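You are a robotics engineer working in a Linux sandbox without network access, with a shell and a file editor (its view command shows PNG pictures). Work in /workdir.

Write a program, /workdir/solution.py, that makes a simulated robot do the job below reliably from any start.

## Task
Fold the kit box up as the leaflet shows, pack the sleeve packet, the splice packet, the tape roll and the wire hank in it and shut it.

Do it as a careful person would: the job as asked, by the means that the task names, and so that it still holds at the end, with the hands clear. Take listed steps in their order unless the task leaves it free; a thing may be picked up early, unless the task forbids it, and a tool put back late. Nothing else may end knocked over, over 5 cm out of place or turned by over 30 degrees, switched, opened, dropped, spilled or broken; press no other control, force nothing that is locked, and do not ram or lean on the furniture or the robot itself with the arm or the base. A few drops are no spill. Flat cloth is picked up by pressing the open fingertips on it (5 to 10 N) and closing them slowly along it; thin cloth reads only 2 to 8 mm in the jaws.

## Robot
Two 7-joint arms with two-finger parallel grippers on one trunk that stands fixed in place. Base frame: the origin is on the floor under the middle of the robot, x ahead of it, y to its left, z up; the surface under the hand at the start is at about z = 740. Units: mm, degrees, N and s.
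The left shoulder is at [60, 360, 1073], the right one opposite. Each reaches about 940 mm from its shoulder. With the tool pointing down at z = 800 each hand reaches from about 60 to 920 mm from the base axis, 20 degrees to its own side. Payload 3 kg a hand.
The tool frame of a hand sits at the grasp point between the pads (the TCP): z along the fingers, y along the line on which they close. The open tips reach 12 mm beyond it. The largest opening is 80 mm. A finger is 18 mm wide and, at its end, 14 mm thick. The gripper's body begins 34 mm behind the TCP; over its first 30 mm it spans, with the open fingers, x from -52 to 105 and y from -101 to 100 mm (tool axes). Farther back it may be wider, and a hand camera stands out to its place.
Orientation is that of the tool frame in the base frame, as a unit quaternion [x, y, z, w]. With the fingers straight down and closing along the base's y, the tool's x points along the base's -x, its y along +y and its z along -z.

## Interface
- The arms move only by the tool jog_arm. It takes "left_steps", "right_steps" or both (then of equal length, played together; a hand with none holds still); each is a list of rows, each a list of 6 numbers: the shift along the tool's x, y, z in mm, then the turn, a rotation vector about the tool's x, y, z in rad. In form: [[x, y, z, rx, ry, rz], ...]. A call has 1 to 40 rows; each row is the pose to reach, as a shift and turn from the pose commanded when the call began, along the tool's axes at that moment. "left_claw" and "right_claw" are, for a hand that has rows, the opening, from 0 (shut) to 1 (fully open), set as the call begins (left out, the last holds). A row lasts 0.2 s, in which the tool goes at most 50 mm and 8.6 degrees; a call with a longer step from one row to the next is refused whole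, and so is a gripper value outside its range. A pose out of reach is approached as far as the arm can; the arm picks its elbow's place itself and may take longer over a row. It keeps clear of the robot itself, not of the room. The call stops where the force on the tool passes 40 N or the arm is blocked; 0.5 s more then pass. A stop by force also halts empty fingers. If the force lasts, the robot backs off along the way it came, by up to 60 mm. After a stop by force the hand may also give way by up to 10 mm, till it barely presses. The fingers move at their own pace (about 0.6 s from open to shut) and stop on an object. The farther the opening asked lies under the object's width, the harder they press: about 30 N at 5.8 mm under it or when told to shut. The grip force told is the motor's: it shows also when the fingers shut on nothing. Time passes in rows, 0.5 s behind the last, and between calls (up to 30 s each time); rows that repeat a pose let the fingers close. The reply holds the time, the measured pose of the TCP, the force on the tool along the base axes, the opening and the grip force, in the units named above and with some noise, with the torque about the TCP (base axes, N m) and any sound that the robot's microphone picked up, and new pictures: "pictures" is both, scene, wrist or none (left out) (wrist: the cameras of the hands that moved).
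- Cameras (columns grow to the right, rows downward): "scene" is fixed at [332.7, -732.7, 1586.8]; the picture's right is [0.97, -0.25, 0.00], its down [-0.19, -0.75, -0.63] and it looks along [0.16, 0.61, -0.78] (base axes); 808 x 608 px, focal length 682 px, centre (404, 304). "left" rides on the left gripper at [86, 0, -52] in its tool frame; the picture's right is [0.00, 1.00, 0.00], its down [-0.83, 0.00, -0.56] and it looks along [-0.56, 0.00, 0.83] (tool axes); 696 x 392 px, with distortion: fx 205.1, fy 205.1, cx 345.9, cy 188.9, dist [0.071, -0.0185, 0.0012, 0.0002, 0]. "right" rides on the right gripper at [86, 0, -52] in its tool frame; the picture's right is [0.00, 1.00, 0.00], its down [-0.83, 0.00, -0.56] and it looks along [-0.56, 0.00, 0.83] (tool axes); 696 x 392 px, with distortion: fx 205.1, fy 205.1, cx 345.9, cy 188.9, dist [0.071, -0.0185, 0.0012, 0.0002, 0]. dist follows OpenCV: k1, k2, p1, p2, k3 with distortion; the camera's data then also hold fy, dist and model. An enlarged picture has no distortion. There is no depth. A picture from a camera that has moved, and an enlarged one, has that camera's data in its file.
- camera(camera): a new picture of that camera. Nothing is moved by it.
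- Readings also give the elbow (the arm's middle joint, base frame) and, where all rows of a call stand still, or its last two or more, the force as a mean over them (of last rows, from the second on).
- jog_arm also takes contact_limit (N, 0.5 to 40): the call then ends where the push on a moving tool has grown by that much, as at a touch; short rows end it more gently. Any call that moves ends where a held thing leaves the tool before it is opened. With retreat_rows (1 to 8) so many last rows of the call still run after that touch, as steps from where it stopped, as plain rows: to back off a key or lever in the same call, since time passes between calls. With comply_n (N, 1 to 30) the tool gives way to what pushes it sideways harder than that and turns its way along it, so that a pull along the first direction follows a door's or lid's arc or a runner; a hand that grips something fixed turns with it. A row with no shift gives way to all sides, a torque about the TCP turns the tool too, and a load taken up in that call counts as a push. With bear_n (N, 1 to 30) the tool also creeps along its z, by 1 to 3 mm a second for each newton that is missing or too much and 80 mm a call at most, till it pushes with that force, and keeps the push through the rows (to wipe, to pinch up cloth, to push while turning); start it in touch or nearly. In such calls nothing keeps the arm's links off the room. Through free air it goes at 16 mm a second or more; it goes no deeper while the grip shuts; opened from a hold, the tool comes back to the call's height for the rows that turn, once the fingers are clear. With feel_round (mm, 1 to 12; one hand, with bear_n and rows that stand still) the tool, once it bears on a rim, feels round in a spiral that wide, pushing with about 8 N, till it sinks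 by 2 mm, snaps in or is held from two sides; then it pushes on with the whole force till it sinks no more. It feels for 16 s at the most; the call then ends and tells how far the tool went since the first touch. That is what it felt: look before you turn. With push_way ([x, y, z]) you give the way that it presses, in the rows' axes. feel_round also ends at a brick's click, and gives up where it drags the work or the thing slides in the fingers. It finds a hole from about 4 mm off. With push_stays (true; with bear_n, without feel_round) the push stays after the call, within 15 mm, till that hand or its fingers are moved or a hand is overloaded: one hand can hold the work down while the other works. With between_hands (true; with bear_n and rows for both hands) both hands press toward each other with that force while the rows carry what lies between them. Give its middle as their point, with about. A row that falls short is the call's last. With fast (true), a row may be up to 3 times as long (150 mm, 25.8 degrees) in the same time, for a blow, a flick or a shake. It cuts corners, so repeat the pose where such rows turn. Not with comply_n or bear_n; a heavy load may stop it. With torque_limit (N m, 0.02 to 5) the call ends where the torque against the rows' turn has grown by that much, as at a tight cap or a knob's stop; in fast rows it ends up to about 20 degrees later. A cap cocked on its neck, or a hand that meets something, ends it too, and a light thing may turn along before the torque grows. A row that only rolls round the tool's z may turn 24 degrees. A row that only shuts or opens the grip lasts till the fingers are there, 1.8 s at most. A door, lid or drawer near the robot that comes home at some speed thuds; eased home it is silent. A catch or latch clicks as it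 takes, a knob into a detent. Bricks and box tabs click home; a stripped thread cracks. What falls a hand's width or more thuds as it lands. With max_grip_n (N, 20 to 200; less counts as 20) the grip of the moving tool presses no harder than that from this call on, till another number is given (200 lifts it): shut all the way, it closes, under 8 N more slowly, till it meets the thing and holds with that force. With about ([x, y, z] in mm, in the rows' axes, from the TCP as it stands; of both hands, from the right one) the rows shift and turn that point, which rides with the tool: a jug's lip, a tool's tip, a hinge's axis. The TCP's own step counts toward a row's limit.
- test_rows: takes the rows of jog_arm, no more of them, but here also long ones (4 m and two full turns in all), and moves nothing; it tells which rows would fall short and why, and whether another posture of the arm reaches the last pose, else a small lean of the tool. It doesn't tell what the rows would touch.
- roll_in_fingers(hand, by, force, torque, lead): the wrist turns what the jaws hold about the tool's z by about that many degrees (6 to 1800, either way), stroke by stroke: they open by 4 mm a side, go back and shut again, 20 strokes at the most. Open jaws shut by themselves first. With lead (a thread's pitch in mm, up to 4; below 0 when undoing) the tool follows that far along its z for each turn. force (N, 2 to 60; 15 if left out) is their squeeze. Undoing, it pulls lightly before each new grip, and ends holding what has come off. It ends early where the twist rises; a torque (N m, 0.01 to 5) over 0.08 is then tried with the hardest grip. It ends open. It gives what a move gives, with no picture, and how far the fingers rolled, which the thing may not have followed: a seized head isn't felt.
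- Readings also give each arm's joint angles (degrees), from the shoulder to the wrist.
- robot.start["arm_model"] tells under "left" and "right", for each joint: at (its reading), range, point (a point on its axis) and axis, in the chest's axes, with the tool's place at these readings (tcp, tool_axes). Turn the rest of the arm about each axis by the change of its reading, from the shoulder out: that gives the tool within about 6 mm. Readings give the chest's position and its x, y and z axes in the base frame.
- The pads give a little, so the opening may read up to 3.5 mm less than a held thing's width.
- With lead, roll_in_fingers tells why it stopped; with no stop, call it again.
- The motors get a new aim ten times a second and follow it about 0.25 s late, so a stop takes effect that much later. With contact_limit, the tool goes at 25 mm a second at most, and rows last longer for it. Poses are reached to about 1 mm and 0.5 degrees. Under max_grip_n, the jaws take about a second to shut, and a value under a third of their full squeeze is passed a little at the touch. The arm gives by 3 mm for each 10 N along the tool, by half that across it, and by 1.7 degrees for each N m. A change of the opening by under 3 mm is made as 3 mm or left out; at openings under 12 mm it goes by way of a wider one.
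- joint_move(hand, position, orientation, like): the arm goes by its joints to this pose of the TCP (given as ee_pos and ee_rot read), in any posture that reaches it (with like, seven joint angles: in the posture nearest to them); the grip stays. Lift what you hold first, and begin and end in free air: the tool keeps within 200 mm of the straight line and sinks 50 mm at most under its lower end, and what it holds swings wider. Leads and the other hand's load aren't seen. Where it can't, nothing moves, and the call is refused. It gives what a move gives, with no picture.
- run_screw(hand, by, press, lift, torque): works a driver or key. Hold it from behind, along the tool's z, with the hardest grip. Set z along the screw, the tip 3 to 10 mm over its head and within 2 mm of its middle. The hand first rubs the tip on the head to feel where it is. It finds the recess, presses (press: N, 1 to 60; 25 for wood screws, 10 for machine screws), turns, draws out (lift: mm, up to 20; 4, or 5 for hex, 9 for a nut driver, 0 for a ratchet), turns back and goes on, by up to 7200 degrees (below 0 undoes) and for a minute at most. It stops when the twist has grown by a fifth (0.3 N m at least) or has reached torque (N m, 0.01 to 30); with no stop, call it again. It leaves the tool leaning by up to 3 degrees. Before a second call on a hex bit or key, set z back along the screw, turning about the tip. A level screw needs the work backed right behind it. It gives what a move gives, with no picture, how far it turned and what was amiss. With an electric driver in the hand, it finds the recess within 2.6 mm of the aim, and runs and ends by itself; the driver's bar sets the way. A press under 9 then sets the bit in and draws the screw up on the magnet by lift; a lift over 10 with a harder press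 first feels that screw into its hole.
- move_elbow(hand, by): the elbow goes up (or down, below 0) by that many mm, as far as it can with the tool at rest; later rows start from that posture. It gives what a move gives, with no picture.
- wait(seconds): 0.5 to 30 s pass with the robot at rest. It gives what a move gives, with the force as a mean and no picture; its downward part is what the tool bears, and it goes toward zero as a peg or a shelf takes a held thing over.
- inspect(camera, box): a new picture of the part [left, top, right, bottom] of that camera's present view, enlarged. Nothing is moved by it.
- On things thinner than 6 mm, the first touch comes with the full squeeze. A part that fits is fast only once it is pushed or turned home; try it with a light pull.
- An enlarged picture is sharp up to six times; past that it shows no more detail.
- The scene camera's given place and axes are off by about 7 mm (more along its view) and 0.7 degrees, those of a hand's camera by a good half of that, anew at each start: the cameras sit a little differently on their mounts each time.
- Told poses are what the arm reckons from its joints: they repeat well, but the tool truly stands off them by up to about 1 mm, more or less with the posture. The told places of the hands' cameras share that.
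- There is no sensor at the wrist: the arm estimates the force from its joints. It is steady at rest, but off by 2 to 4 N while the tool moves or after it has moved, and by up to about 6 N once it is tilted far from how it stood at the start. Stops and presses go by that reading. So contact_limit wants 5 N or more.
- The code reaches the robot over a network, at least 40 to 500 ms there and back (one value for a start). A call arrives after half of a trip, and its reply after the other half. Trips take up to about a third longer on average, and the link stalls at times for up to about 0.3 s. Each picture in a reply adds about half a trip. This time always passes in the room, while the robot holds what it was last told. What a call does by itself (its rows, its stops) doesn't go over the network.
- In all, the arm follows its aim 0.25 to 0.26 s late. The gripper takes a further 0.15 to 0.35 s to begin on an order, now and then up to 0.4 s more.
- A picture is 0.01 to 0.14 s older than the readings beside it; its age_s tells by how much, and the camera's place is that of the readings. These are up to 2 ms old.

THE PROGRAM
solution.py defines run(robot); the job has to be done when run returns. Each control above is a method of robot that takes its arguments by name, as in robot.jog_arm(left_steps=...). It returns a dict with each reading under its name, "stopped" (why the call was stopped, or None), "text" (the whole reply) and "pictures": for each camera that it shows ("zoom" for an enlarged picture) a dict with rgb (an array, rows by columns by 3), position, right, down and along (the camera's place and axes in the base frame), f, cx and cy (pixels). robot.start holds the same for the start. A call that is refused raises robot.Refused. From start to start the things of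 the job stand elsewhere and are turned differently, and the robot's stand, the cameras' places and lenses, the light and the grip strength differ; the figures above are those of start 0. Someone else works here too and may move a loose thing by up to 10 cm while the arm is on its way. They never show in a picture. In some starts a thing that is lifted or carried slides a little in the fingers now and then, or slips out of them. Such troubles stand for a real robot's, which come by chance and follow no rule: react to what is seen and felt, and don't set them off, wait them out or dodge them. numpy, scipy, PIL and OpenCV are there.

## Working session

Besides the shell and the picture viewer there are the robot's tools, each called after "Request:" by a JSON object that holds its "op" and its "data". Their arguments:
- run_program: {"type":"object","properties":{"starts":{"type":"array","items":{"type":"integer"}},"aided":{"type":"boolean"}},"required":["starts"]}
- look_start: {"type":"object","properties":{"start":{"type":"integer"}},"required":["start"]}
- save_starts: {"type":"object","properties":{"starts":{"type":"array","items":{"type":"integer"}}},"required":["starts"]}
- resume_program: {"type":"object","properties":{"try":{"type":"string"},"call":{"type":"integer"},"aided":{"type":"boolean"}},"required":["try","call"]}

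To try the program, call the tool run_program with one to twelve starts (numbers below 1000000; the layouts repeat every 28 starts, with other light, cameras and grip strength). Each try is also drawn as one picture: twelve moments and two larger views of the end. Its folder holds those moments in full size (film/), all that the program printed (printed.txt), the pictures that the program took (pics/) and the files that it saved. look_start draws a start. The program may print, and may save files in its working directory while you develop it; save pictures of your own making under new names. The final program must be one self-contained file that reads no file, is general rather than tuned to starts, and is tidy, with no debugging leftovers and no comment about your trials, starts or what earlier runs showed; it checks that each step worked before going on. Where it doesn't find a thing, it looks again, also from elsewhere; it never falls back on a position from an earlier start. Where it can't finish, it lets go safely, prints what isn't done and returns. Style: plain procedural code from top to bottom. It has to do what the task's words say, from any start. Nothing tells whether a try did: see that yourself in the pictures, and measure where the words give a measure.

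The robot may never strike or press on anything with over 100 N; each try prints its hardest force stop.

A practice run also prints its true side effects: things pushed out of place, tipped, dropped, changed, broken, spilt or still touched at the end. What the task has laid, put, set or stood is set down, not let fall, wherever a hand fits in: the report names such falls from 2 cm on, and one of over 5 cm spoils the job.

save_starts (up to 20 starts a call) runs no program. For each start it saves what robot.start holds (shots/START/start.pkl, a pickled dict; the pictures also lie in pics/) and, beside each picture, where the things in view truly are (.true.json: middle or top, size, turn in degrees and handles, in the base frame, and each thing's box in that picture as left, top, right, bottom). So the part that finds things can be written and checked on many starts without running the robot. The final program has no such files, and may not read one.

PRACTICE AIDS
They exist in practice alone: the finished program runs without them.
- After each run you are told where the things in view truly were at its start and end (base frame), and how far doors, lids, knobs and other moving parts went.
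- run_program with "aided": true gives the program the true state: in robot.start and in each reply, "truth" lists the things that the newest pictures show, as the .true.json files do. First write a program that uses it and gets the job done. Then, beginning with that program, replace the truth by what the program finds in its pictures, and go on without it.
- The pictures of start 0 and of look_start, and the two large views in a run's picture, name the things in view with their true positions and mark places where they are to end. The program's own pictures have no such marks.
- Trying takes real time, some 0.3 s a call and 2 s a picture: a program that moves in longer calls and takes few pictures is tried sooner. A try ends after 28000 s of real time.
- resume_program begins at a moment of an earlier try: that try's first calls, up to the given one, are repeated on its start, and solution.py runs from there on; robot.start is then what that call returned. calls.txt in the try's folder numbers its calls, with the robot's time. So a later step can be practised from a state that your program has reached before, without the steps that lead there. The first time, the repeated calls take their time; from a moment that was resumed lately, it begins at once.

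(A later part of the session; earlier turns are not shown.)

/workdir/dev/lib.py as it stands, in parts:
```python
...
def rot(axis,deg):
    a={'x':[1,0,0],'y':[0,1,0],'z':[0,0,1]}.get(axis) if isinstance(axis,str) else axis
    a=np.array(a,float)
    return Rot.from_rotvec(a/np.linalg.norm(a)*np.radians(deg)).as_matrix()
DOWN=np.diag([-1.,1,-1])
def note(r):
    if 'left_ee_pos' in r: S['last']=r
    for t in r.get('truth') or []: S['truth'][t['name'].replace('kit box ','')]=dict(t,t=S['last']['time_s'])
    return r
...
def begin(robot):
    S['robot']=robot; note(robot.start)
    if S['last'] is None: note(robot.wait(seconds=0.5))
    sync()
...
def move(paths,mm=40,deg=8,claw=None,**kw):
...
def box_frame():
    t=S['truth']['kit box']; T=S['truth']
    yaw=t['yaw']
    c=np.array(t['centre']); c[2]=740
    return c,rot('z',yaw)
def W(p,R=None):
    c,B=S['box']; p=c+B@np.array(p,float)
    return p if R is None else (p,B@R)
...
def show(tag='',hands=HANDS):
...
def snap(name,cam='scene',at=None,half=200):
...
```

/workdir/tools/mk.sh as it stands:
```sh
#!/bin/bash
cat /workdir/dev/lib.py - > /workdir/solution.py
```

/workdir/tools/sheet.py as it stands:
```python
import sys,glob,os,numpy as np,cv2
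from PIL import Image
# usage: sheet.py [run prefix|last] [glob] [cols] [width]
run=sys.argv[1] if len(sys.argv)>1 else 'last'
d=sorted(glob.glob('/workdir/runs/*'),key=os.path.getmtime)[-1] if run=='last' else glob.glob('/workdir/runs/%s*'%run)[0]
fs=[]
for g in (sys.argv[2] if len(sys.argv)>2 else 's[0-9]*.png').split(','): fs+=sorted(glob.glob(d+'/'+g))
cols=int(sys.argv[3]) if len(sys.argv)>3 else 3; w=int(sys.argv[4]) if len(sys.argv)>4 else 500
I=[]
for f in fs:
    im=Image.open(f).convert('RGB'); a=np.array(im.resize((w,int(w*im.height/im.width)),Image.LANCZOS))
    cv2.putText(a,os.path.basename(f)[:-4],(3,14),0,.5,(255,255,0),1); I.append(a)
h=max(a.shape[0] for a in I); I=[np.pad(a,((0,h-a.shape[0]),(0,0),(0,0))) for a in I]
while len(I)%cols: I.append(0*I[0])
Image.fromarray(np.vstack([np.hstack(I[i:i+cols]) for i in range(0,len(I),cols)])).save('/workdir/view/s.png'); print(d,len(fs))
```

Request:
{"op": "run_program", "data": {"starts": [13], "aided": true}}

```text
start 13: the program ran to its end; ended at 8 s after 6 calls; force stops 0; side effects: none; picture: runs/004_start13/film.png
truly, at the start (base frame, mm): kit box middle [399.0, 79.0, 741.0], turned -27.0 degrees; sleeve packet middle [368.0, -346.0, 750.0], turned -99.0 degrees; kit box inside top [400.0, 80.0, 743.0], turned -27.0 degrees; splice packet middle [507.0, -308.0, 750.0], turned -86.0 degrees; tape roll middle [333.0, 365.0, 749.0], turned -73.0 degrees; wire hank middle [392.0, 541.0, 750.0], turned -33.0 degrees; kit box lid flap middle [561.0, 394.0, 741.0], turned to 0.0 degrees (shut 90.0, open 0.0); kit box lid middle [509.0, 293.0, 741.0], turned to 0.0 degrees (shut 90.0, open 0.0); kit box right lid wing middle [607.0, 247.0, 741.0], turned to 0.0 degrees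 (shut 90.0, open 0.0); kit box left lid wing middle [415.0, 346.0, 741.0], turned to 0.0 degrees (shut 90.0, open 0.0); leaflet middle [769.0, 56.0, 873.0], turned -77.0 degrees; kit box right front ear middle [447.0, -84.0, 741.0], turned to -0.0 degrees (shut 90.0, open 0.0); kit box back wall middle [455.0, 188.0, 741.0], turned to -0.0 degrees (shut 90.0, open 0.0); kit box right side middle [504.0, 25.0, 741.0], turned to 0.0 degrees (shut 90.0, open 0.0); kit box right back ear middle [560.0, 134.0, 741.0], turned to 0.0 degrees (shut 90.0, open 0.0); kit box left back ear middle [350.0, 242.0, 741.0], turned to 0.0 degrees (shut 90.0, open 0.0)
truly, at the end (base frame, mm): kit box middle [399.0, 79.0, 741.0], turned -27.0 degrees; sleeve packet middle [368.0, -346.0, 750.0], turned -99.0 degrees; kit box inside top [400.0, 80.0, 743.0], turned -27.0 degrees; splice packet middle [507.0, -308.0, 750.0], turned -86.0 degrees; tape roll middle [333.0, 365.0, 749.0], turned -73.0 degrees; wire hank middle [392.0, 541.0, 750.0], turned -33.0 degrees; kit box lid flap middle [561.0, 394.0, 741.0], turned to 0.0 degrees (shut 90.0, open 0.0); kit box lid middle [509.0, 293.0, 741.0], turned to 0.0 degrees (shut 90.0, open 0.0); kit box inner wall middle [315.0, -83.0, 741.0], turned to -0.0 degrees (shut 90.0, open 0.0); kit box right front ear middle [447.0, -84.0, 741.0], turned to -0.0 degrees (shut 90.0, open 0.0); kit box wall top middle [329.0, -57.0, 741.0], turned to -0.0 degrees (shut 90.0, open 0.0); kit box right lid wing middle [607.0, 247.0, 741.0], turned to 0.0 degrees (shut 90.0, open 0.0); kit box left lid wing middle [415.0, 346.0, 741.0], turned to 0.0 degrees (shut 90.0, open 0.0); kit box front wall middle [342.0, -31.0, 741.0], turned to -0.0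 degrees (shut 90.0, open 0.0); kit box back wall middle [455.0, 188.0, 741.0], turned to -0.0 degrees (shut 90.0, open 0.0); kit box right back ear middle [560.0, 134.0, 741.0], turned to 0.0 degrees (shut 90.0, open 0.0)
truly, parts that move: kit box lid flap turns from 90 (shut) to 0 (open) degrees: 0 at the start, 0 to 0 on the way, 0 at the end; kit box lid turns from 90 (shut) to 0 (open) degrees: 0 at the start, 0 to 0 on the way, 0 at the end; kit box right lid wing turns from 90 (shut) to 0 (open) degrees: 0 at the start, 0 to 0 on the way, 0 at the end; kit box left lid wing turns from 90 (shut) to 0 (open) degrees: 0 at the start, 0 to 0 on the way, 0 at the end; kit box right front ear turns from 90 (shut) to 0 (open) degrees: -0 at the start, -0 to -0 on the way, -0 at the end; kit box back wall turns from 90 (shut) to 0 (open) degrees: -0 at the start, -0 to -0 on the way, -0 at the end; kit box right side turns from 90 (shut) to 0 (open) degrees: 0 at the start, 0 to 0 on the way, 0 at the end; kit box right back ear turns from 90 (shut) to 0 (open) degrees: 0 at the start, 0 to 0 on the way, 0 at the end
{'position': array([ 223.3, -840.3, 1056.3]), 'right': array([ 0.9693, -0.2459,  0.    ]), 'down': array([-0.0636, -0.2506, -0.966 ]), 'along': array([ 0.2375,  0.9364, -0.2585]), 'f': 796.2, 'cx': 404.0, 'cy': 304.0, 'age_s': 0.061}
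time_s: 2.2
left_ee_pos: [555.5, 380.2, 989.3]
left_ee_rot: [0.0, 1.0, 0.0, 0.0]
left_wrist_force: [-0.9, -0.8, 0.3]
left_torque: [0.01, 0.02, 0.09]
left_gripper_width: 80.0
left_grasp_force: 0.0
left_joint angles: [-2.4, -2.6, 0.1, 134.7, 0.0, 48.0, -2.4]
left_elbow: [128.1, 363.0, 1391.8]
right_ee_pos: [370.0, -258.9, 936.5]
right_ee_rot: [0.123, 0.992, -0.001, 0.003]
right_wrist_force: [-0.2, -2.3, -1.7]
right_torque: [0.34, -0.07, -0.1]
right_gripper_width: 30.4
right_grasp_force: 0.1
right_joint angles: [13.9, -26.3, 4.9, 167.8, 3.3, 38.1, 29.9]
right_elbow: [-6.0, -369.1, 1393.0]
right joints allow a turn about the tool's z of: [130.0, -280.0]
chest position: [-0.0, -0.1, 1073.1]
chest axes: [[1.0, -0.0002, 0.0002], [0.0002, 1.0, 0.0], [-0.0002, 0.0, 1.0]]
time_s: 6.8
left_ee_pos: [555.7, 380.4, 989.3]
left_ee_rot: [0.0, 1.0, 0.0, 0.0]
left_wrist_force: [-0.9, -0.5, -0.2]
left_torque: [0.0, 0.02, 0.09]
left_gripper_width: 80.0
left_grasp_force: 0.0
left_joint angles: [-2.4, -2.6, 0.1, 134.7, 0.0, 47.9, -2.4]
left_elbow: [128.1, 363.0, 1391.8]
right_ee_pos: [370.6, -258.6, 936.4]
right_ee_rot: [-0.616, 0.788, 0.0, -0.001]
right_wrist_force: [0.4, -1.1, -1.7]
right_torque: [0.13, 0.06, 0.12]
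right_gripper_width: 30.4
right_grasp_force: 0.1
right_joint angles: [29.0, -26.4, -12.9, 167.4, -9.2, 38.9, -51.4]
right_elbow: [9.0, -409.0, 1392.1]
right joints allow a turn about the tool's z of: [220.0, -190.0]
chest position: [0.3, 0.0, 1073.1]
chest axes: [[1.0, 0.0, 0.0], [0.0, 1.0, 0.0], [0.0, 0.0, 1.0]]
```

```bash
cd /workdir; cat > tools/handv.py <<'E'
import pickle,numpy as np,cv2
from PIL import Image
O=pickle.load(open('runs/004_start13/h.pkl','rb'))
I=[]
for i,(c,(p,R)) in enumerate(O):
    ax=0 if i<2 else 1
    half=50 if i%2==0 else 140
    S=700/(2*half)
    us=np.arange(-half,half,1/S); zs=np.arange(25-1.6*half,25,1/S) if i%2==0 else np.arange(20-1.6*half,20,1/S)
    U,Z=np.meshgrid(us,zs); P=p+U[...,None]*R[:,ax]+Z[...,None]*R[:,2]
    d=P-c['position'];z=d@c['along'];u=d@c['right']/z*c['f']+c['cx'];v=d@c['down']/z*c['f']+c['cy']
    im=cv2.remap(c['rgb'],u.astype('f4'),v.astype('f4'),cv2.INTER_LINEAR)[:560,:700].copy()
    im=(255*(im/255.)**.6).astype('u1')
    st=10 if i%2==0 else 20
    for a in range(-half,half,st):
        x=int((a+half)*S); cv2.line(im,(x,545),(x,560),(255,255,0)); cv2.putText(im,str(a),(x,540),0,.4,(255,255,0))
    for a in range(-200,21,st):
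        y=int((a-zs[0])*S); cv2.line(im,(0,y),(15,y),(255,0,0)); cv2.putText(im,str(a),(16,y),0,.4,(255,0,0))
    I.append(im)
Image.fromarray(np.vstack([np.hstack(I[:2]),np.hstack(I[2:])])).save('view/s.png')
E
python3 tools/handv.py
```

```text
(no output)
```

View /workdir/view/s.png

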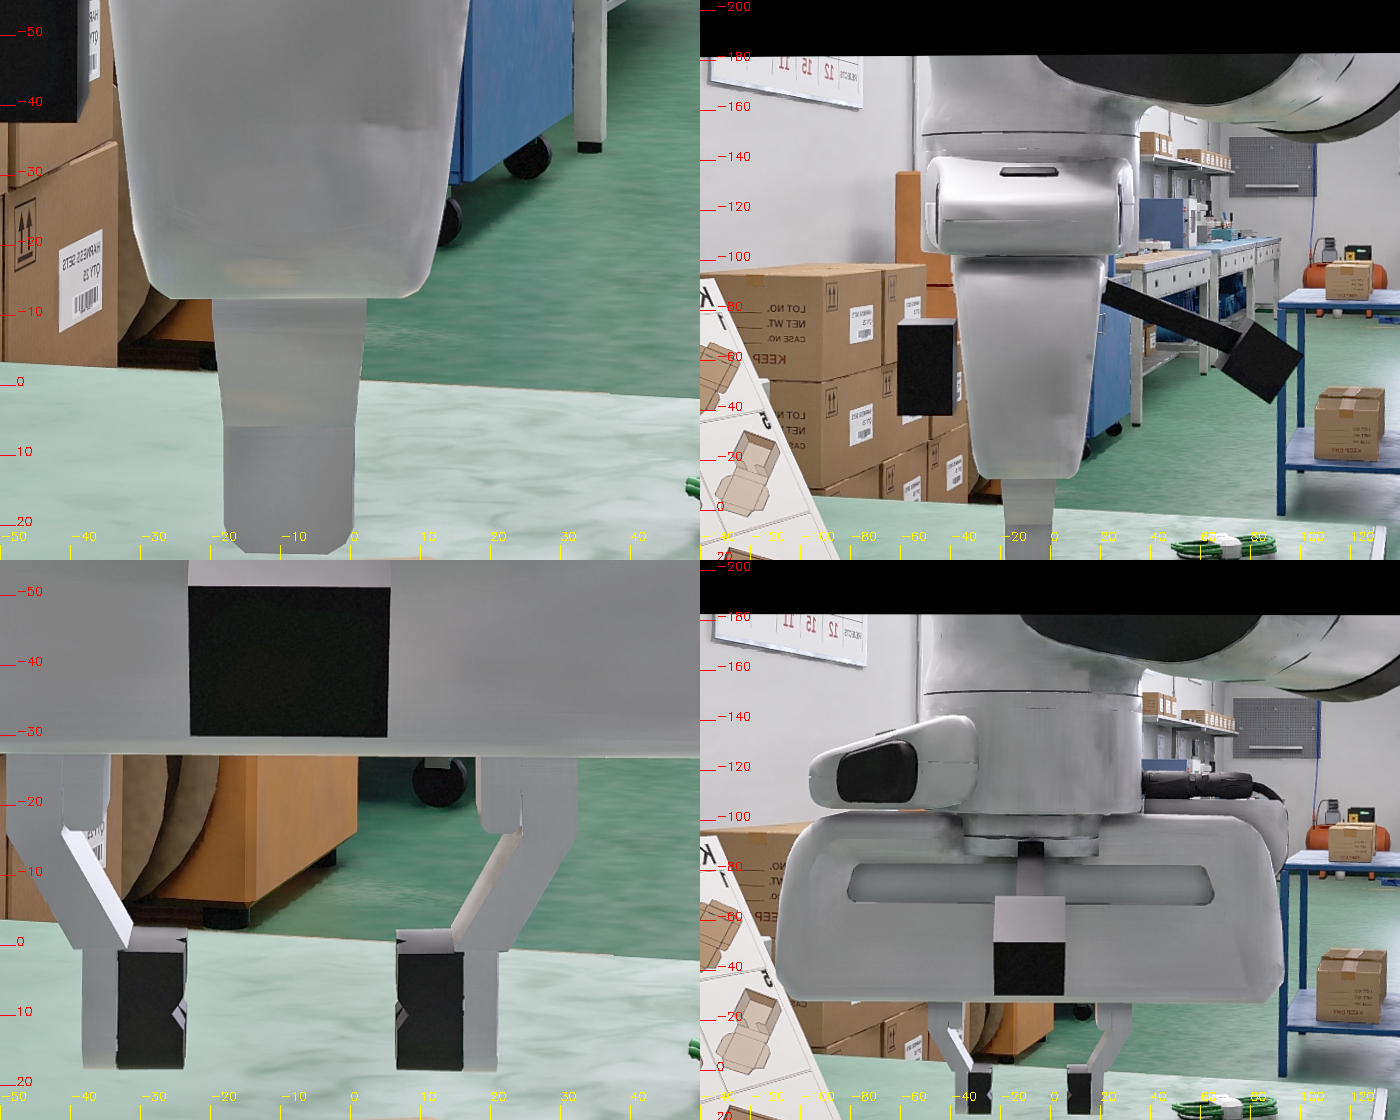

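```bash
cd /workdir; cat >> dev/lib.py <<'E'
def at(p,R,off=(0,0,12)):
    """pose (base) that puts tool point off at box point p"""
    return W(np.array(p,float)-R@np.array(off,float),R)
def hold(h,n=2): return [S['cmd'][h]]*n
E
tools/mk.sh <<'E'
def run(robot):
    begin(robot); S['box']=box_frame()
    RL=rot('x',-15)@rot('z',-90)@DOWN
    RR=rot('y',-4)@rot('z',90)@DOWN
    print(RR)
    pad=(0,40,12)
    r=move({'left':[at((0,85,100),RL),at((0,85,10),RL)],'right':[at((-152,-50,100),RR,pad),at((-152,-50,10),RR,pad)]},claw={'left':80,'right':80})
    show('above'); snap('a',at=W((0,0,0)),half=300)
    r=move({'left':hold('left',3)},bear_n=15,push_stays=True); show('held'); print(r['text'])
    r=move({'right':[at((-152,-50,-3),RR,pad)]},mm=2,contact_limit=5); show('touch'); print(r['text'])
    for x in (-150,-146,-145,-144,-143):
        r=move({'right':[at((x,-50,1.5),RR,pad)]*3},mm=2); show('x%d'%x)
    def arc(a):
        a=np.radians(a); L=51.5
        return at((-91.5-L*np.cos(a),-50,1.5+L*np.sin(a)),RR,pad)
    for a in (5,10,20,30):
        r=move({'right':[arc(a)]*3},mm=2); snap('b',at=W((-100,0,0)),half=200);show('a%d'%a)
E
```

```text
(no output)
```

Request:
{"op": "run_program", "data": {"starts": [10], "aided": true}}

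```text
start 10: the program ran to its end; ended at 26 s after 17 calls; force stops 0; side effects: wj box is still touched; picture: runs/005_start10/film.png
truly, at the start (base frame, mm): kit box middle [556.0, -53.0, 741.0], turned 1.0 degrees; sleeve packet middle [791.0, -521.0, 750.0], turned -171.0 degrees; kit box inside top [556.0, -52.0, 743.0], turned 1.0 degrees; splice packet middle [490.0, -382.0, 750.0], turned -66.0 degrees; tape roll middle [764.0, 256.0, 749.0], turned 157.0 degrees; wire hank middle [847.0, 332.0, 750.0], turned -176.0 degrees; kit box inner wall middle [558.0, -236.0, 741.0], turned to -0.0 degrees (shut 90.0, open 0.0); kit box wall top middle [558.0, -206.0, 741.0], turned to -0.0 degrees (shut 90.0, open 0.0); kit box front wall middle [558.0, -176.0, 741.0], turned to -0.0 degrees (shut 90.0, open 0.0); kit box lid middle [553.0, 188.0, 741.0], turned to 0.0 degrees (shut 90.0, open 0.0); kit box right front ear middle [676.0, -174.0, 741.0], turned to -0.0 degrees (shut 90.0, open 0.0); kit box lid flap middle [552.0, 301.0, 741.0], turned to 0.0 degrees (shut 90.0, open 0.0); kit box right lid wing middle [661.0, 193.0, 741.0], turned to 0.0 degrees (shut 90.0, open 0.0); kit box left lid wing middle [445.0, 190.0, 741.0], turned to 0.0 degrees (shut 90.0, open 0.0); kit box back wall middle [555.0, 70.0, 741.0], turned to -0.0 degrees (shut 90.0, open 0.0); kit box left front ear middle [440.0, -177.0, 741.0], turned to -0.0 degrees (shut 90.0, open 0.0)
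truly, at the end (base frame, mm): kit box middle [557.0, -55.0, 741.0], turned 1.0 degrees; sleeve packet middle [791.0, -521.0, 750.0], turned -171.0 degrees; kit box inside top [557.0, -53.0, 743.0], turned 1.0 degrees; splice packet middle [490.0, -382.0, 750.0], turned -66.0 degrees; tape roll middle [764.0, 256.0, 749.0], turned 157.0 degrees; wire hank middle [847.0, 332.0, 750.0], turned -176.0 degrees; kit box back wall middle [556.0, 69.0, 741.0], turned to 0.0 degrees (shut 90.0, open 0.0); kit box left side middle [439.0, -56.0, 742.0], turned to 1.0 degrees (shut 90.0, open 0.0); kit box left front ear middle [441.0, -179.0, 742.0], turned to -0.0 degrees (shut 90.0, open 0.0); kit box left back ear middle [438.0, 66.0, 742.0], turned to 0.0 degrees (shut 90.0, open 0.0); kit box right back ear middle [674.0, 69.0, 742.0], turned to 0.0 degrees (shut 90.0, open 0.0); kit box front wall middle [559.0, -178.0, 742.0], turned to -0.0 degrees (shut 90.0, open 0.0); kit box right side middle [675.0, -53.0, 742.0], turned to 0.0 degrees (shut 90.0, open 0.0); kit box wall top middle [559.0, -208.0, 742.0], turned to -0.0 degrees (shut 90.0, open 0.0); kit box lid middle [554.0, 187.0, 742.0], turned to -0.0 degrees (shut 90.0, open 0.0); kit box inner wall middle [560.0, -237.0, 742.0], turned to 0.0 degrees (shut 90.0, open 0.0)
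truly, parts that move: kit box inner wall turns from 90 (shut) to 0 (open) degrees: -0 at the start, -0 to -0 on the way, 0 at the end; kit box wall top turns from 90 (shut) to 0 (open) degrees: -0 at the start, -0 to -0 on the way, -0 at the end; kit box front wall turns from 90 (shut) to 0 (open) degrees: -0 at the start, -0 to -0 on the way, -0 at the end; kit box lid turns from 90 (shut) to 0 (open) degrees: 0 at the start, 0 to 0 on the way, -0 at the end; kit box right front ear turns from 90 (shut) to 0 (open) degrees: -0 at the start, -0 to -0 on the way, -0 at the end; kit box lid flap turns from 90 (shut) to 0 (open) degrees: 0 at the start, 0 to 0 on the way, 0 at the end; kit box right lid wing turns from 90 (shut) to 0 (open) degrees: 0 at the start, 0 to 0 on the way, 0 at the end; kit box left lid wing turns from 90 (shut) to 0 (open) degrees: 0 at the start, 0 to 0 on the way, 0 at the end
, -220.0]
chest position: [-0.4, 0.1, 1073.0]
chest axes: [[1.0, 0.0, 0.0003], [0.0, 1.0, -0.0001], [-0.0003, 0.0001, 1.0]]
  STOP stopped in row 7 (right hand): the force on the tool changed by as much as was asked; the commanded pose now lies on the row's line, as far along as the tool got
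touch t=8  box[1, -1, 1] y1 t0 |l [0.6, 83.5, 5.6] F[-3.6, 5.7, 15.1] w80 |r [-112.7, -50.3, 3.3] F[-0.2, -0.1, -0.3] w80
time_s: 8.0
left_ee_pos: [555.1, 33.6, 757.2]
left_ee_rot: [0.695, 0.707, -0.091, 0.093]
left_wrist_force: [-3.7, 5.6, 15.1]
left_still pressing with: 15
left_torque: [-0.04, 0.09, 0.12]
left_gripper_width: 80.0
left_grasp_force: 0.0
left_joint angles: [12.9, 39.3, 18.5, 120.5, 5.9, 14.8, -67.9]
left_elbow: [307.9, 276.0, 1268.1]
right_ee_pos: [443.4, -105.3, 755.3]
right_ee_rot: [0.711, -0.702, 0.023, -0.024]
right_wrist_force: [-0.2, -0.1, -0.3]
right_torque: [0.09, -0.05, -0.03]
right_gripper_width: 80.0
right_grasp_force: 0.1
right_joint angles: [25.6, 26.4, 4.1, 142.7, -25.5, 8.5, -36.3]
right_elbow: [250.0, -262.2, 1320.1]
right joints allow a turn about the tool's z of: [210.0, -200.0]
chest position: [-0.4, 0.1, 1073.0]
chest axes: [[1.0, 0.0, 0.0003], [0.0, 1.0, -0.0001], [-0.0003, 0.0001, 1.0]]
stopped in row 7 (right hand): the force on the tool changed by as much as was asked; the commanded pose now lies on the row's line, as far along as the tool got
x-150 t=10  box[1, -1, 1] y1 t0 |l [0.6, 83.4, 5.6] F[-3.5, 5.6, 15.1] w80 |r [-110.0, -49.7, 4.1] F[0.2, -1.9, -0.6] w80
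x-146 t=11  box[1, -1, 1] y1 t0 |l [0.7, 83.3, 5.6] F[-3.2, 5.2, 15.0] w80 |r [-106.0, -49.9, 4.4] F[0.6, -1.0, -1.7] w80
x-145 t=12  box[1, -1, 1] y1 t0 |l [0.7, 83.2, 5.6] F[-3.1, 5.0, 14.9] w80 |r [-105.0, -49.8, 4.6] F[1.2, -0.7, -1.3] w80
x-144 t=14  box[1, -1, 1] y1 t0 |l [0.3, 83.0, 5.4] F[-2.9, 4.8, 14.8] w80 |r [-104.3, -49.8, 4.8] F[1.4, -0.4, -2.0] w80
x-143 t=15  box[1, -1, 1] y1 t0 |l [0.4, 83.0, 5.4] F[-2.7, 4.6, 14.7] w80 |r [-103.4, -49.6, 4.5] F[0.1, -1.0, -1.4] w80
a5 t=17 Ls=1 box[1, -1, 1] y1 t0 |l [0.4, 82.8, 5.4] F[-2.5, 4.1, 14.6] w80 |r [-102.9, -49.6, 8.7] F[1.5, -0.4, -1.8] w80
a10 t=19 Ls=1 box[1, -2, 1] y1 t0 |l [0.5, 82.7, 5.4] F[-2.3, 3.9, 14.6] w80 |r [-102.0, -49.8, 12.8] F[1.5, -1.1, -1.5] w80
a20 t=22 Ls=1 box[1, -2, 1] y1 t0 |l [0.5, 82.6, 5.4] F[-3.0, 3.5, 14.7] w80 |r [-100.0, -49.5, 21.4] F[2.1, -0.8, -1.7] w80
a30 t=25 Ls=1 box[1, -2, 1] y1 t0 |l [0.6, 82.5, 5.4] F[-2.8, 3.3, 14.6] w80 |r [-96.3, -49.6, 29.8] F[0.3, -1.6, -1.1] w80
```

```bash
cd /workdir; cat runs/005_start10/calls.txt | cut -c1-200| head -8; python3 tools/sheet.py last 's01*,s02*,film/11*' 3 560
```

```text
1 3.7 s jog_arm
2 3.9 s inspect
3 5.8 s jog_arm
4 8.0 s jog_arm
5 9.6 s jog_arm
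6 11.1 s jog_arm
7 12.5 s jog_arm
8 13.8 s jog_arm
/workdir/runs/005_start10 3
```

View /workdir/view/s.png

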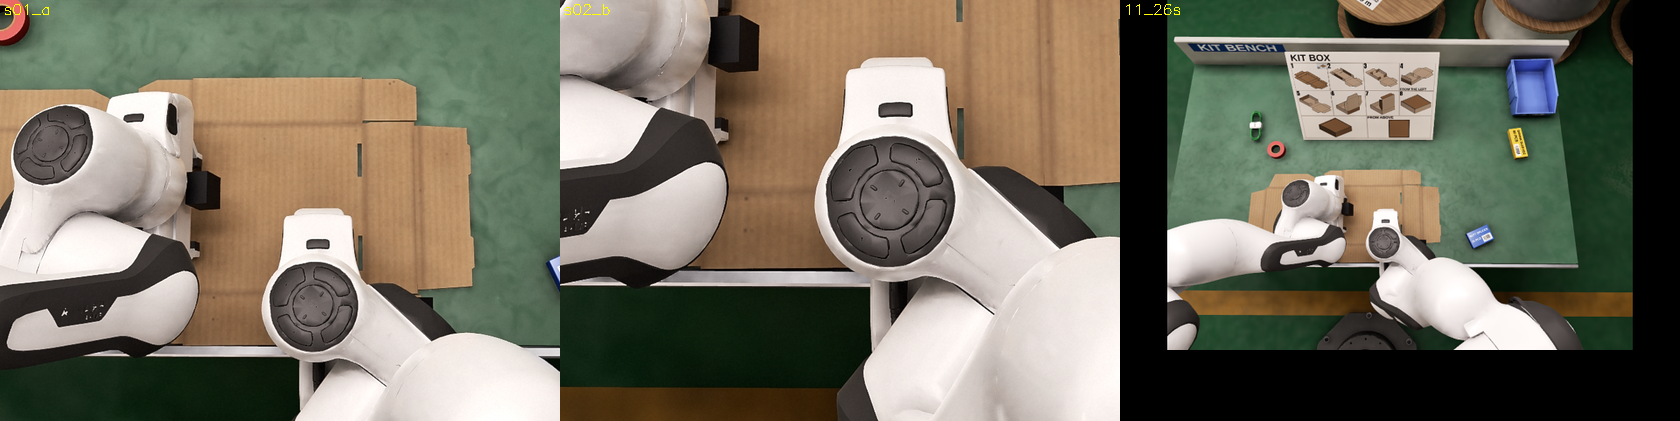

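```bash
cd /workdir; tools/mk.sh <<'E'
def run(robot):
    begin(robot); S['box']=box_frame()
    RL=rot('x',-10)@rot('z',-90)@DOWN
    RR=rot('y',-4)@rot('z',90)@DOWN
    pad=(0,40,12)
    r=move({'left':[at((0,85,100),RL),at((0,85,10),RL)],'right':[at((-152,-50,100),RR,pad),at((-152,-50,10),RR,pad)]},claw={'left':80,'right':80})
    r=move({'left':hold('left',3)},bear_n=15,push_stays=True); show('held')
    for x in (-150,-146,-144,-143,-142,-141):
        r=move({'right':[at((x,-50,0.3),RR,pad)]*3},mm=4); show('x%d'%x,['right'])
    snap('a','right')
    def arc(a,L):
        a=np.radians(a)
        return at((-91.5-L*np.cos(a),-50,.3+L*np.sin(a)),RR,pad)
    for a in (5,10,20,30):
        r=move({'right':[arc(a,49.5)]*3},mm=2); snap('b','right');show('a%d'%a,['right'])
E
```

```text
(no output)
```

Request:
{"op": "run_program", "data": {"starts": [21], "aided": true}}

```text
start 21: the program ran to its end; ended at 28 s after 17 calls; force stops 0; side effects: wj box is still touched; picture: runs/006_start21/film.png
truly, at the start (base frame, mm): kit box middle [594.0, -164.0, 741.0], turned -14.0 degrees; sleeve packet middle [740.0, -504.0, 750.0], turned -6.0 degrees; kit box inside top [595.0, -162.0, 743.0], turned -14.0 degrees; splice packet middle [514.0, -504.0, 750.0], turned 18.0 degrees; tape roll middle [737.0, 323.0, 749.0], turned -174.0 degrees; wire hank middle [596.0, 351.0, 750.0], turned 155.0 degrees; kit box left lid wing middle [548.0, 99.0, 741.0], turned to 0.0 degrees (shut 90.0, open 0.0); kit box left back ear middle [509.0, -17.0, 741.0], turned to 0.0 degrees (shut 90.0, open 0.0); kit box lid middle [652.0, 70.0, 741.0], turned to 0.0 degrees (shut 90.0, open 0.0); kit box inner wall middle [551.0, -341.0, 741.0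], turned to -0.0 degrees (shut 90.0, open 0.0); kit box wall top middle [558.0, -313.0, 741.0], turned to -0.0 degrees (shut 90.0, open 0.0); kit box back wall middle [624.0, -44.0, 741.0], turned to -0.0 degrees (shut 90.0, open 0.0); kit box left front ear middle [451.0, -255.0, 741.0], turned to -0.0 degrees (shut 90.0, open 0.0); kit box front wall middle [565.0, -284.0, 741.0], turned to -0.0 degrees (shut 90.0, open 0.0); kit box left side middle [480.0, -136.0, 741.0], turned to 0.0 degrees (shut 90.0, open 0.0); kit box lid flap middle [679.0, 180.0, 741.0], turned to 0.0 degrees (shut 90.0, open 0.0)
truly, at the end (base frame, mm): kit box middle [596.0, -166.0, 741.0], turned -14.0 degrees; sleeve packet middle [740.0, -504.0, 750.0], turned -6.0 degrees; kit box inside top [597.0, -164.0, 743.0], turned -14.0 degrees; splice packet middle [514.0, -504.0, 750.0], turned 18.0 degrees; tape roll middle [737.0, 323.0, 749.0], turned -174.0 degrees; wire hank middle [596.0, 351.0, 750.0], turned 155.0 degrees; kit box back wall middle [625.0, -46.0, 741.0], turned to 0.0 degrees (shut 90.0, open 0.0); kit box left side middle [482.0, -138.0, 742.0], turned to 1.3 degrees (shut 90.0, open 0.0); kit box left front ear middle [453.0, -257.0, 742.0], turned to -0.0 degrees (shut 90.0, open 0.0); kit box left back ear middle [511.0, -19.0, 742.0], turned to 0.2 degrees (shut 90.0, open 0.0); kit box right back ear middle [740.0, -75.0, 742.0], turned to 0.3 degrees (shut 90.0, open 0.0); kit box front wall middle [567.0, -286.0, 742.0], turned to 0.0 degrees (shut 90.0, open 0.0); kit box right side middle [711.0, -194.0, 742.0], turned to 0.0 degrees (shut 90.0, open 0.0); kit box wall top middle [560.0, -315.0, 742.0], turned to -0.0 degrees (shut 90.0, open 0.0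); kit box lid middle [653.0, 68.0, 742.0], turned to -0.0 degrees (shut 90.0, open 0.0); kit box inner wall middle [553.0, -344.0, 742.0], turned to -0.0 degrees (shut 90.0, open 0.0)
truly, parts that move: kit box left lid wing turns from 90 (shut) to 0 (open) degrees: 0 at the start, 0 to 0 on the way, 0 at the end; kit box left back ear turns from 90 (shut) to 0 (open) degrees: 0 at the start, 0 to 0.2 on the way, 0.2 at the end; kit box lid turns from 90 (shut) to 0 (open) degrees: 0 at the start, 0 to 0 on the way, -0 at the end; kit box inner wall turns from 90 (shut) to 0 (open) degrees: -0 at the start, -0 to -0 on the way, -0 at the end; kit box wall top turns from 90 (shut) to 0 (open) degrees: -0 at the start, -0 to -0 on the way, -0 at the end; kit box back wall turns from 90 (shut) to 0 (open) degrees: -0 at the start, -0 to -0 on the way, 0 at the end; kit box left front ear turns from 90 (shut) to 0 (open) degrees: -0 at the start, -0 to -0 on the way, -0 at the end; kit box front wall turns from 90 (shut) to 0 (open) degrees: -0 at the start, -0 to -0 on the way, 0 at the end
held t=6  box[1, -1, 1] y-14 t0 |l [0.9, 83.0, 4.3] F[-3.9, 3.8, 14.1] w80 |r [-112.4, -50.2, 13.5] F[-0.6, 0.3, -0.7] w80
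x-150 t=8  box[2, 0, 1] y-14 t0 |r [-110.4, -50.3, 3.9] F[-0.5, 0.3, 1.9] w80
x-146 t=9  box[2, 0, 1] y-14 t0 |r [-106.3, -50.5, 4.0] F[-1.0, 0.4, 0.7] w80
x-144 t=11  box[2, 0, 1] y-14 t0 |r [-104.5, -49.8, 3.7] F[-1.4, 0.6, 1.5] w80
x-143 t=12  box[2, 0, 1] y-14 t0 |r [-103.6, -50.1, 3.9] F[-1.1, 1.4, -0.7] w80
x-142 t=14  box[2, -1, 1] y-14 t0 |r [-103.2, -50.2, 3.7] F[-2.7, 1.9, 1.3] w80
x-141 t=15  box[2, -1, 1] y-14 t0 |r [-102.1, -50.0, 3.8] F[-3.7, 0.4, 0.1] w80
a5 t=18 Ls=1 box[2, -1, 1] y-14 t0 |r [-100.8, -50.5, 7.7] F[0.8, 1.0, -1.1] w80
a10 t=21 Ls=1 box[2, -1, 1] y-14 t0 |r [-100.6, -50.5, 11.9] F[1.2, 0.5, -1.0] w80
a20 t=24 Ls=1 box[2, -1, 1] y-14 t0 |r [-98.6, -50.2, 20.3] F[0.8, 0.8, -1.4] w80
a30 t=27 Ls=1 box[2, -1, 1] y-14 t0 |r [-94.4, -50.1, 27.6] F[1.3, 1.5, -1.9] w80
```

```bash
cd /workdir; python3 tools/sheet.py last 's01*,film/07*' 2 700
```

```text
/workdir/runs/006_start21 2
```

View /workdir/view/s.png

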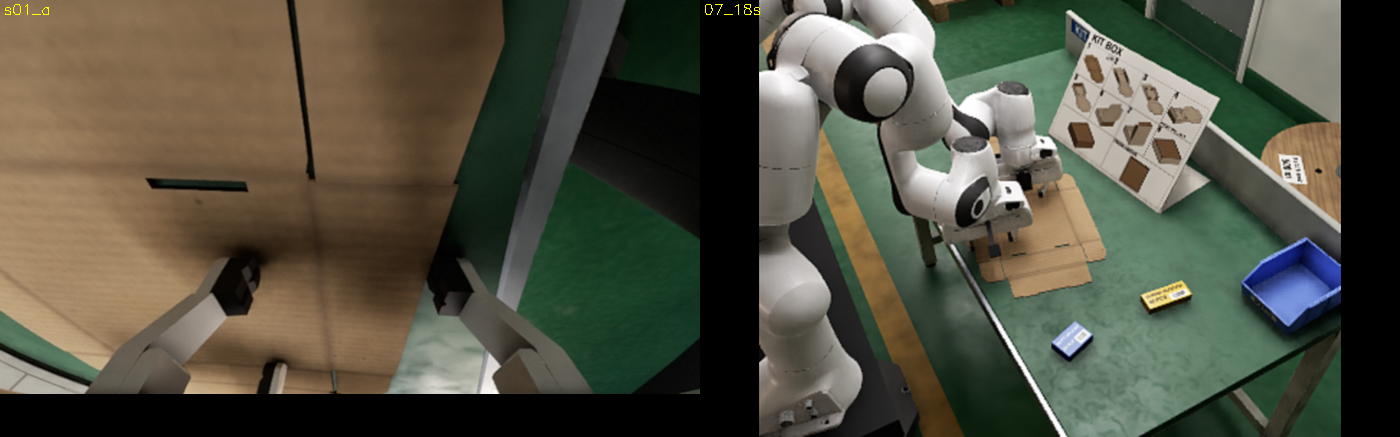

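```bash
cd /workdir; tools/mk.sh <<'E'
def run(robot):
    begin(robot); S['box']=box_frame()
    RL=rot('x',-10)@rot('z',-90)@DOWN
    RR=rot('y',-4)@rot('z',90)@DOWN
    pad=(0,40,12)
    r=move({'left':[at((0,85,100),RL),at((0,85,10),RL)],'right':[at((-152,-50,100),RR,pad),at((-152,-50,10),RR,pad)]},claw={'left':80,'right':80})
    r=move({'left':[at((0,85,-4),RL)]*3},mm=4); show('held')
    snap('a','right')
    for x in (-150,-144,-142,-140,-138):
        r=move({'right':[at((x,-50,0.3),RR,pad)]*3},mm=4); show('x%d'%x,['right'])
    def arc(a,L):
        a=np.radians(a)
        return at((-91.5-L*np.cos(a),-50,.3+53*np.sin(a)),RR,pad)
    for a in (1,2,3,5,10,20,30):
        r=move({'right':[arc(a,46.5)]*3},mm=2); show('a%d'%a,['right'])
E
```

```text
(no output)
```

Request:
{"op": "run_program", "data": {"starts": [21], "aided": true}}

```text
start 21: the program ran to its end; ended at 29 s after 15 calls; force stops 0; side effects: wj box is still touched; picture: runs/007_start21/film.png
truly, at the start (base frame, mm): kit box middle [594.0, -164.0, 741.0], turned -14.0 degrees; sleeve packet middle [740.0, -504.0, 750.0], turned -6.0 degrees; kit box inside top [595.0, -162.0, 743.0], turned -14.0 degrees; splice packet middle [514.0, -504.0, 750.0], turned 18.0 degrees; tape roll middle [737.0, 323.0, 749.0], turned -174.0 degrees; wire hank middle [596.0, 351.0, 750.0], turned 155.0 degrees; kit box left lid wing middle [548.0, 99.0, 741.0], turned to 0.0 degrees (shut 90.0, open 0.0); kit box left back ear middle [509.0, -17.0, 741.0], turned to 0.0 degrees (shut 90.0, open 0.0); kit box lid middle [652.0, 70.0, 741.0], turned to 0.0 degrees (shut 90.0, open 0.0); kit box inner wall middle [551.0, -341.0, 741.0], turned to -0.0 degrees (shut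 90.0, open 0.0); kit box wall top middle [558.0, -313.0, 741.0], turned to -0.0 degrees (shut 90.0, open 0.0); kit box back wall middle [624.0, -44.0, 741.0], turned to -0.0 degrees (shut 90.0, open 0.0); kit box left front ear middle [451.0, -255.0, 741.0], turned to -0.0 degrees (shut 90.0, open 0.0); kit box front wall middle [565.0, -284.0, 741.0], turned to -0.0 degrees (shut 90.0, open 0.0); kit box left side middle [480.0, -136.0, 741.0], turned to 0.0 degrees (shut 90.0, open 0.0); kit box lid flap middle [679.0, 180.0, 741.0], turned to 0.0 degrees (shut 90.0, open 0.0)
truly, at the end (base frame, mm): kit box middle [598.0, -165.0, 741.0], turned -13.0 degrees; sleeve packet middle [740.0, -504.0, 750.0], turned -6.0 degrees; kit box inside top [598.0, -163.0, 743.0], turned -13.0 degrees; splice packet middle [514.0, -504.0, 750.0], turned 18.0 degrees; tape roll middle [737.0, 323.0, 749.0], turned -174.0 degrees; wire hank middle [596.0, 351.0, 750.0], turned 155.0 degrees; kit box back wall middle [626.0, -45.0, 741.0], turned to 0.0 degrees (shut 90.0, open 0.0); kit box left side middle [483.0, -138.0, 742.0], turned to 1.2 degrees (shut 90.0, open 0.0); kit box left front ear middle [455.0, -257.0, 742.0], turned to -0.1 degrees (shut 90.0, open 0.0); kit box left back ear middle [511.0, -19.0, 743.0], turned to 1.2 degrees (shut 90.0, open 0.0); kit box right back ear middle [741.0, -73.0, 742.0], turned to 1.3 degrees (shut 90.0, open 0.0); kit box front wall middle [569.0, -285.0, 742.0], turned to 0.0 degrees (shut 90.0, open 0.0); kit box right side middle [713.0, -192.0, 741.0], turned to -0.0 degrees (shut 90.0, open 0.0); kit box wall top middle [562.0, -314.0, 742.0], turned to -0.0 degrees (shut 90.0, open 0.0); kit box lid middle [653.0, 70.0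, 742.0], turned to -0.0 degrees (shut 90.0, open 0.0); kit box inner wall middle [556.0, -343.0, 742.0], turned to -0.0 degrees (shut 90.0, open 0.0)
truly, parts that move: kit box left lid wing turns from 90 (shut) to 0 (open) degrees: 0 at the start, 0 to 0 on the way, 0 at the end; kit box left back ear turns from 90 (shut) to 0 (open) degrees: 0 at the start, 0 to 1.2 on the way, 1.2 at the end; kit box lid turns from 90 (shut) to 0 (open) degrees: 0 at the start, 0 to 0 on the way, -0 at the end; kit box inner wall turns from 90 (shut) to 0 (open) degrees: -0 at the start, -0 to -0 on the way, -0 at the end; kit box wall top turns from 90 (shut) to 0 (open) degrees: -0 at the start, -0 to -0 on the way, -0 at the end; kit box back wall turns from 90 (shut) to 0 (open) degrees: -0 at the start, -0 to 0.5 on the way, 0 at the end; kit box left front ear turns from 90 (shut) to 0 (open) degrees: -0 at the start, -0.1 to -0 on the way, -0.1 at the end; kit box front wall turns from 90 (shut) to 0 (open) degrees: -0 at the start, -0 to -0 on the way, 0 at the end
held t=6  box[1, -1, 1] y-14 t0 |l [0.6, 84.2, 4.3] F[-3.2, 2.1, 13.7] w80 |r [-112.4, -50.2, 13.5] F[-0.7, 0.4, -0.6] w80
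x-150 t=9  box[1, -1, 1] y-14 t0 |r [-110.6, -50.6, 3.9] F[-1.2, 0.5, 2.1] w80
x-144 t=11  box[1, -1, 1] y-14 t0 |r [-104.6, -50.0, 3.9] F[0.3, 1.3, 0.6] w80
x-142 t=12  box[1, -1, 1] y-14 t0 |r [-102.7, -50.6, 3.8] F[-1.6, 1.3, -1.4] w80
x-140 t=14  box[2, 0, 1] y-14 t0 |r [-101.6, -50.6, 3.6] F[-3.1, -0.6, -0.6] w80
x-138 t=16  box[3, 0, 1] y-13 t0 |r [-101.0, -50.7, 3.7] F[-4.8, -0.1, -0.4] w80
a1 t=17  box[3, 0, 1] y-13 t0 |r [-100.1, -51.1, 3.9] F[-4.2, 0.1, -2.4] w80
a2 t=19  box[4, 0, 1] y-13 t0 |r [-100.0, -51.1, 3.9] F[-3.9, 0.1, -2.2] w80
a3 t=20 Ls=1 box[4, 0, 2] y-13 t0 |r [-100.0, -50.7, 5.0] F[-2.4, 0.6, -2.5] w80
a5 t=22 Ls=2 Rb=0 B=0 box[4, 0, 2] y-13 t0 |r [-99.9, -50.8, 6.8] F[-2.6, 0.7, -2.7] w80
a10 t=24 Ls=1 Lb=1 Rb=1 box[4, 0, 1] y-13 t0 |r [-97.3, -49.5, 12.3] F[-0.0, 0.6, -2.0] w80
a20 t=26 Ls=1 Lb=1 Rb=1 box[4, 0, 1] y-13 t0 |r [-95.6, -49.8, 22.0] F[0.0, 0.2, -1.1] w80
a30 t=28 Ls=1 Lb=1 Rb=1 box[4, 0, 1] y-13 t0 |r [-92.0, -49.6, 29.3] F[0.1, 1.7, -1.4] w80
```

```bash
cd /workdir; tools/mk.sh <<'E'
def run(robot):
    begin(robot); S['box']=box_frame()
    RL=rot('x',-12)@rot('z',-90)@DOWN
    RR=rot('x',12)@rot('y',-20)@rot('z',90)@DOWN
    pad=(0,40,12)
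    r=move({'left':[at((-30,40,100),RL),at((-30,40,10),RL)]},claw={'left':80})
    r=move({'left':[at((-30,40,-2),RL)]*3},mm=4); show('held',['left'])
    r=move({'left':[at((-70,40,-2),RL)]*3},mm=8); show('drag',['left'])
    r=move({'left':[at((-67,40,-6),RL)]*3},mm=8); show('drag',['left'])
    S['box']=box_frame()
    move({'right':[at((-165,-70,150),RR,pad),at((-165,-70,-12),RR,pad),at((-141,-70,-12),RR,pad)]})
    snap('a','right');show('in',['right']);snap('a',at=W((0,0,50)),half=300)
    def arc(a,L=42,d=1.5):
        a=np.radians(a)
        return at((-91.5-L*np.cos(a)-d*np.sin(a),-70,1.5+L*np.sin(a)-d*np.cos(a)),RR,pad)
    move({'right':[at((-138,-70,-10),RR,pad),at((-138,-70,-3),RR,pad),at((-138,-70,5),RR,pad)]},mm=4);show('up',['right'])
    a0=15
    for a in (20,45,90,120):
        r=move({'right':[arc(b) for b in np.linspace(a0,a,5)]+[arc(a)]*2},mm=5); show('a%d'%a,['right'])
        if a>40:
            a0=max(10,a-60)
            r=move({'right':[arc(b) for b in np.linspace(a,a0,5)]+[arc(a0)]*2},mm=5); show(' back%d'%a0,['right'])
    note(robot.wait(seconds=10)); show('w',['right'])
    snap('a',at=W((0,0,50)),half=300)
E
```

```text
(no output)
```

Request:
{"op": "run_program", "data": {"starts": [22], "aided": true}}

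```text
start 22: the program ran to its end; ended at 50 s after 17 calls; force stops 0; side effects: wj box is still touched; wj box left side is still touched; picture: runs/008_start22/film.png
truly, at the start (base frame, mm): kit box middle [568.0, -83.0, 741.0], turned -4.0 degrees; sleeve packet middle [850.0, -406.0, 750.0], turned 152.0 degrees; kit box inside top [568.0, -81.0, 743.0], turned -4.0 degrees; splice packet middle [564.0, -400.0, 750.0], turned 131.0 degrees; tape roll middle [736.0, 341.0, 749.0], turned 98.0 degrees; wire hank middle [493.0, 312.0, 750.0], turned 74.0 degrees; kit box lid flap middle [590.0, 271.0, 741.0], turned to 0.0 degrees (shut 90.0, open 0.0); kit box right lid wing middle [691.0, 155.0, 741.0], turned to 0.0 degrees (shut 90.0, open 0.0); kit box lid middle [583.0, 158.0, 741.0], turned to 0.0 degrees (shut 90.0, open 0.0); kit box inner wall middle [557.0, -265.0, 741.0], turned to 0.0 degrees (shut 90.0, open 0.0); kit box wall top middle [559.0, -236.0, 741.0], turned to -0.0 degrees (shut 90.0, open 0.0); kit box front wall middle [561.0, -206.0, 741.0], turned to -0.0 degrees (shut 90.0, open 0.0); kit box left lid wing middle [476.0, 168.0, 741.0], turned to 0.0 degrees (shut 90.0, open 0.0); kit box left front ear middle [443.0, -198.0, 741.0], turned to -0.0 degrees (shut 90.0, open 0.0); kit box back wall middle [576.0, 40.0, 741.0], turned to -0.0 degrees (shut 90.0, open 0.0); kit box right back ear middle [694.0, 32.0, 741.0], turned to 0.0 degrees (shut 90.0, open 0.0)
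truly, at the end (base frame, mm): kit box middle [549.0, -77.0, 741.0], turned 0.0 degrees; sleeve packet middle [850.0, -406.0, 750.0], turned 152.0 degrees; kit box inside top [549.0, -76.0, 743.0], turned 0.0 degrees; splice packet middle [564.0, -400.0, 750.0], turned 131.0 degrees; tape roll middle [736.0, 341.0, 749.0], turned 98.0 degrees; wire hank middle [469.0, 322.0, 750.0], turned 55.0 degrees; kit box left front ear middle [434.0, -200.0, 754.0], turned to -0.0 degrees (shut 90.0, open 0.0); kit box left side middle [434.0, -77.0, 754.0], turned to 27.1 degrees (shut 90.0, open 0.0); kit box back wall middle [549.0, 46.0, 742.0], turned to 0.0 degrees (shut 90.0, open 0.0); kit box left back ear middle [434.0, 46.0, 754.0], turned to 0.0 degrees (shut 90.0, open 0.0); kit box front wall middle [549.0, -201.0, 742.0], turned to -0.0 degrees (shut 90.0, open 0.0); kit box wall top middle [549.0, -231.0, 742.0], turned to 0.0 degrees (shut 90.0, open 0.0); kit box inner wall middle [548.0, -260.0, 742.0], turned to 0.0 degrees (shut 90.0, open 0.0); kit box right side middle [667.0, -78.0, 742.0], turned to 0.0 degrees (shut 90.0, open 0.0); kit box right back ear middle [667.0, 45.0, 742.0], turned to 1.1 degrees (shut 90.0, open 0.0); kit box lid middle [550.0, 164.0, 742.0], turned to -0.1 degrees (shut 90.0, open 0.0)
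truly, parts that move: kit box lid flap turns from 90 (shut) to 0 (open) degrees: 0 at the start, 0 to 0 on the way, 0 at the end; kit box right lid wing turns from 90 (shut) to 0 (open) degrees: 0 at the start, 0 to 0 on the way, 0 at the end; kit box lid turns from 90 (shut) to 0 (open) degrees: 0 at the start, -0.1 to 0 on the way, -0.1 at the end; kit box inner wall turns from 90 (shut) to 0 (open) degrees: 0 at the start, 0 to 0 on the way, 0 at the end; kit box wall top turns from 90 (shut) to 0 (open) degrees: -0 at the start, -0 to -0 on the way, 0 at the end; kit box front wall turns from 90 (shut) to 0 (open) degrees: -0 at the start, -0 to -0 on the way, -0 at the end; kit box left lid wing turns from 90 (shut) to 0 (open) degrees: 0 at the start, 0 to 0 on the way, 0 at the end; kit box left front ear turns from 90 (shut) to 0 (open) degrees: -0 at the start, -0 to -0 on the way, -0 at the end
held t=5  box[1, 0, 1] y-4 t0 |l [-29.8, 39.8, 4.8] F[-3.9, 2.8, 14.6] w80
drag t=7  box[-27, -3, 1] y-5 t0 |l [-66.0, 40.0, 4.9] F[5.9, 1.3, 10.2] w79
drag t=8  box[-27, -3, 1] y-5 t0 |l [-66.0, 39.9, 4.7] F[-4.0, 4.2, 21.4] w79
in t=14  box[0, 0, 1] y-5 t0 |r [-103.8, -72.2, 1.1] F[-0.5, -0.1, 0.3] w80
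up t=16 Ls=12 box[1, 0, 1] y-5 t0 |r [-102.3, -72.9, 17.1] F[-2.9, -0.4, -4.3] w80
a20 t=18 Ls=23 box[4, 1, 1] y-4 t0 |r [-96.1, -73.3, 26.8] F[-3.6, -2.1, -2.7] w80
a45 t=21 Ls=43 box[4, 1, 1] y-4 t0 |r [-86.7, -73.0, 42.7] F[-3.8, -1.6, -4.0] w80
 back10 t=24 Ls=21 box[4, 1, 1] y-4 t0 |r [-96.1, -72.7, 21.4] F[-1.6, -0.1, 0.7] w80
a90 t=27 Ls=61 Rb=1 B=1 box[11, 9, 4] y1 t1 |r [-60.0, -72.3, 55.9] F[-10.0, -3.6, -3.9] w80
 back30 t=31 Ls=28 Rb=1 box[8, 8, 1] y0 t0 |r [-91.6, -72.5, 34.8] F[-0.2, -0.2, 1.1] w80
a120 t=35 Ls=27 Rb=1 box[7, 8, 1] y0 t0 |r [-34.5, -72.7, 51.8] F[-0.9, -0.4, 1.2] w80
 back60 t=39 Ls=27 Rb=1 box[7, 8, 1] y0 t0 |r [-76.1, -72.8, 51.0] F[2.6, 0.3, 0.8] w80
w t=49 Ls=27 Rb=1 box[7, 8, 1] y0 t0 |r [-76.1, -72.8, 51.0] F[2.4, 0.3, 0.8] w80
```

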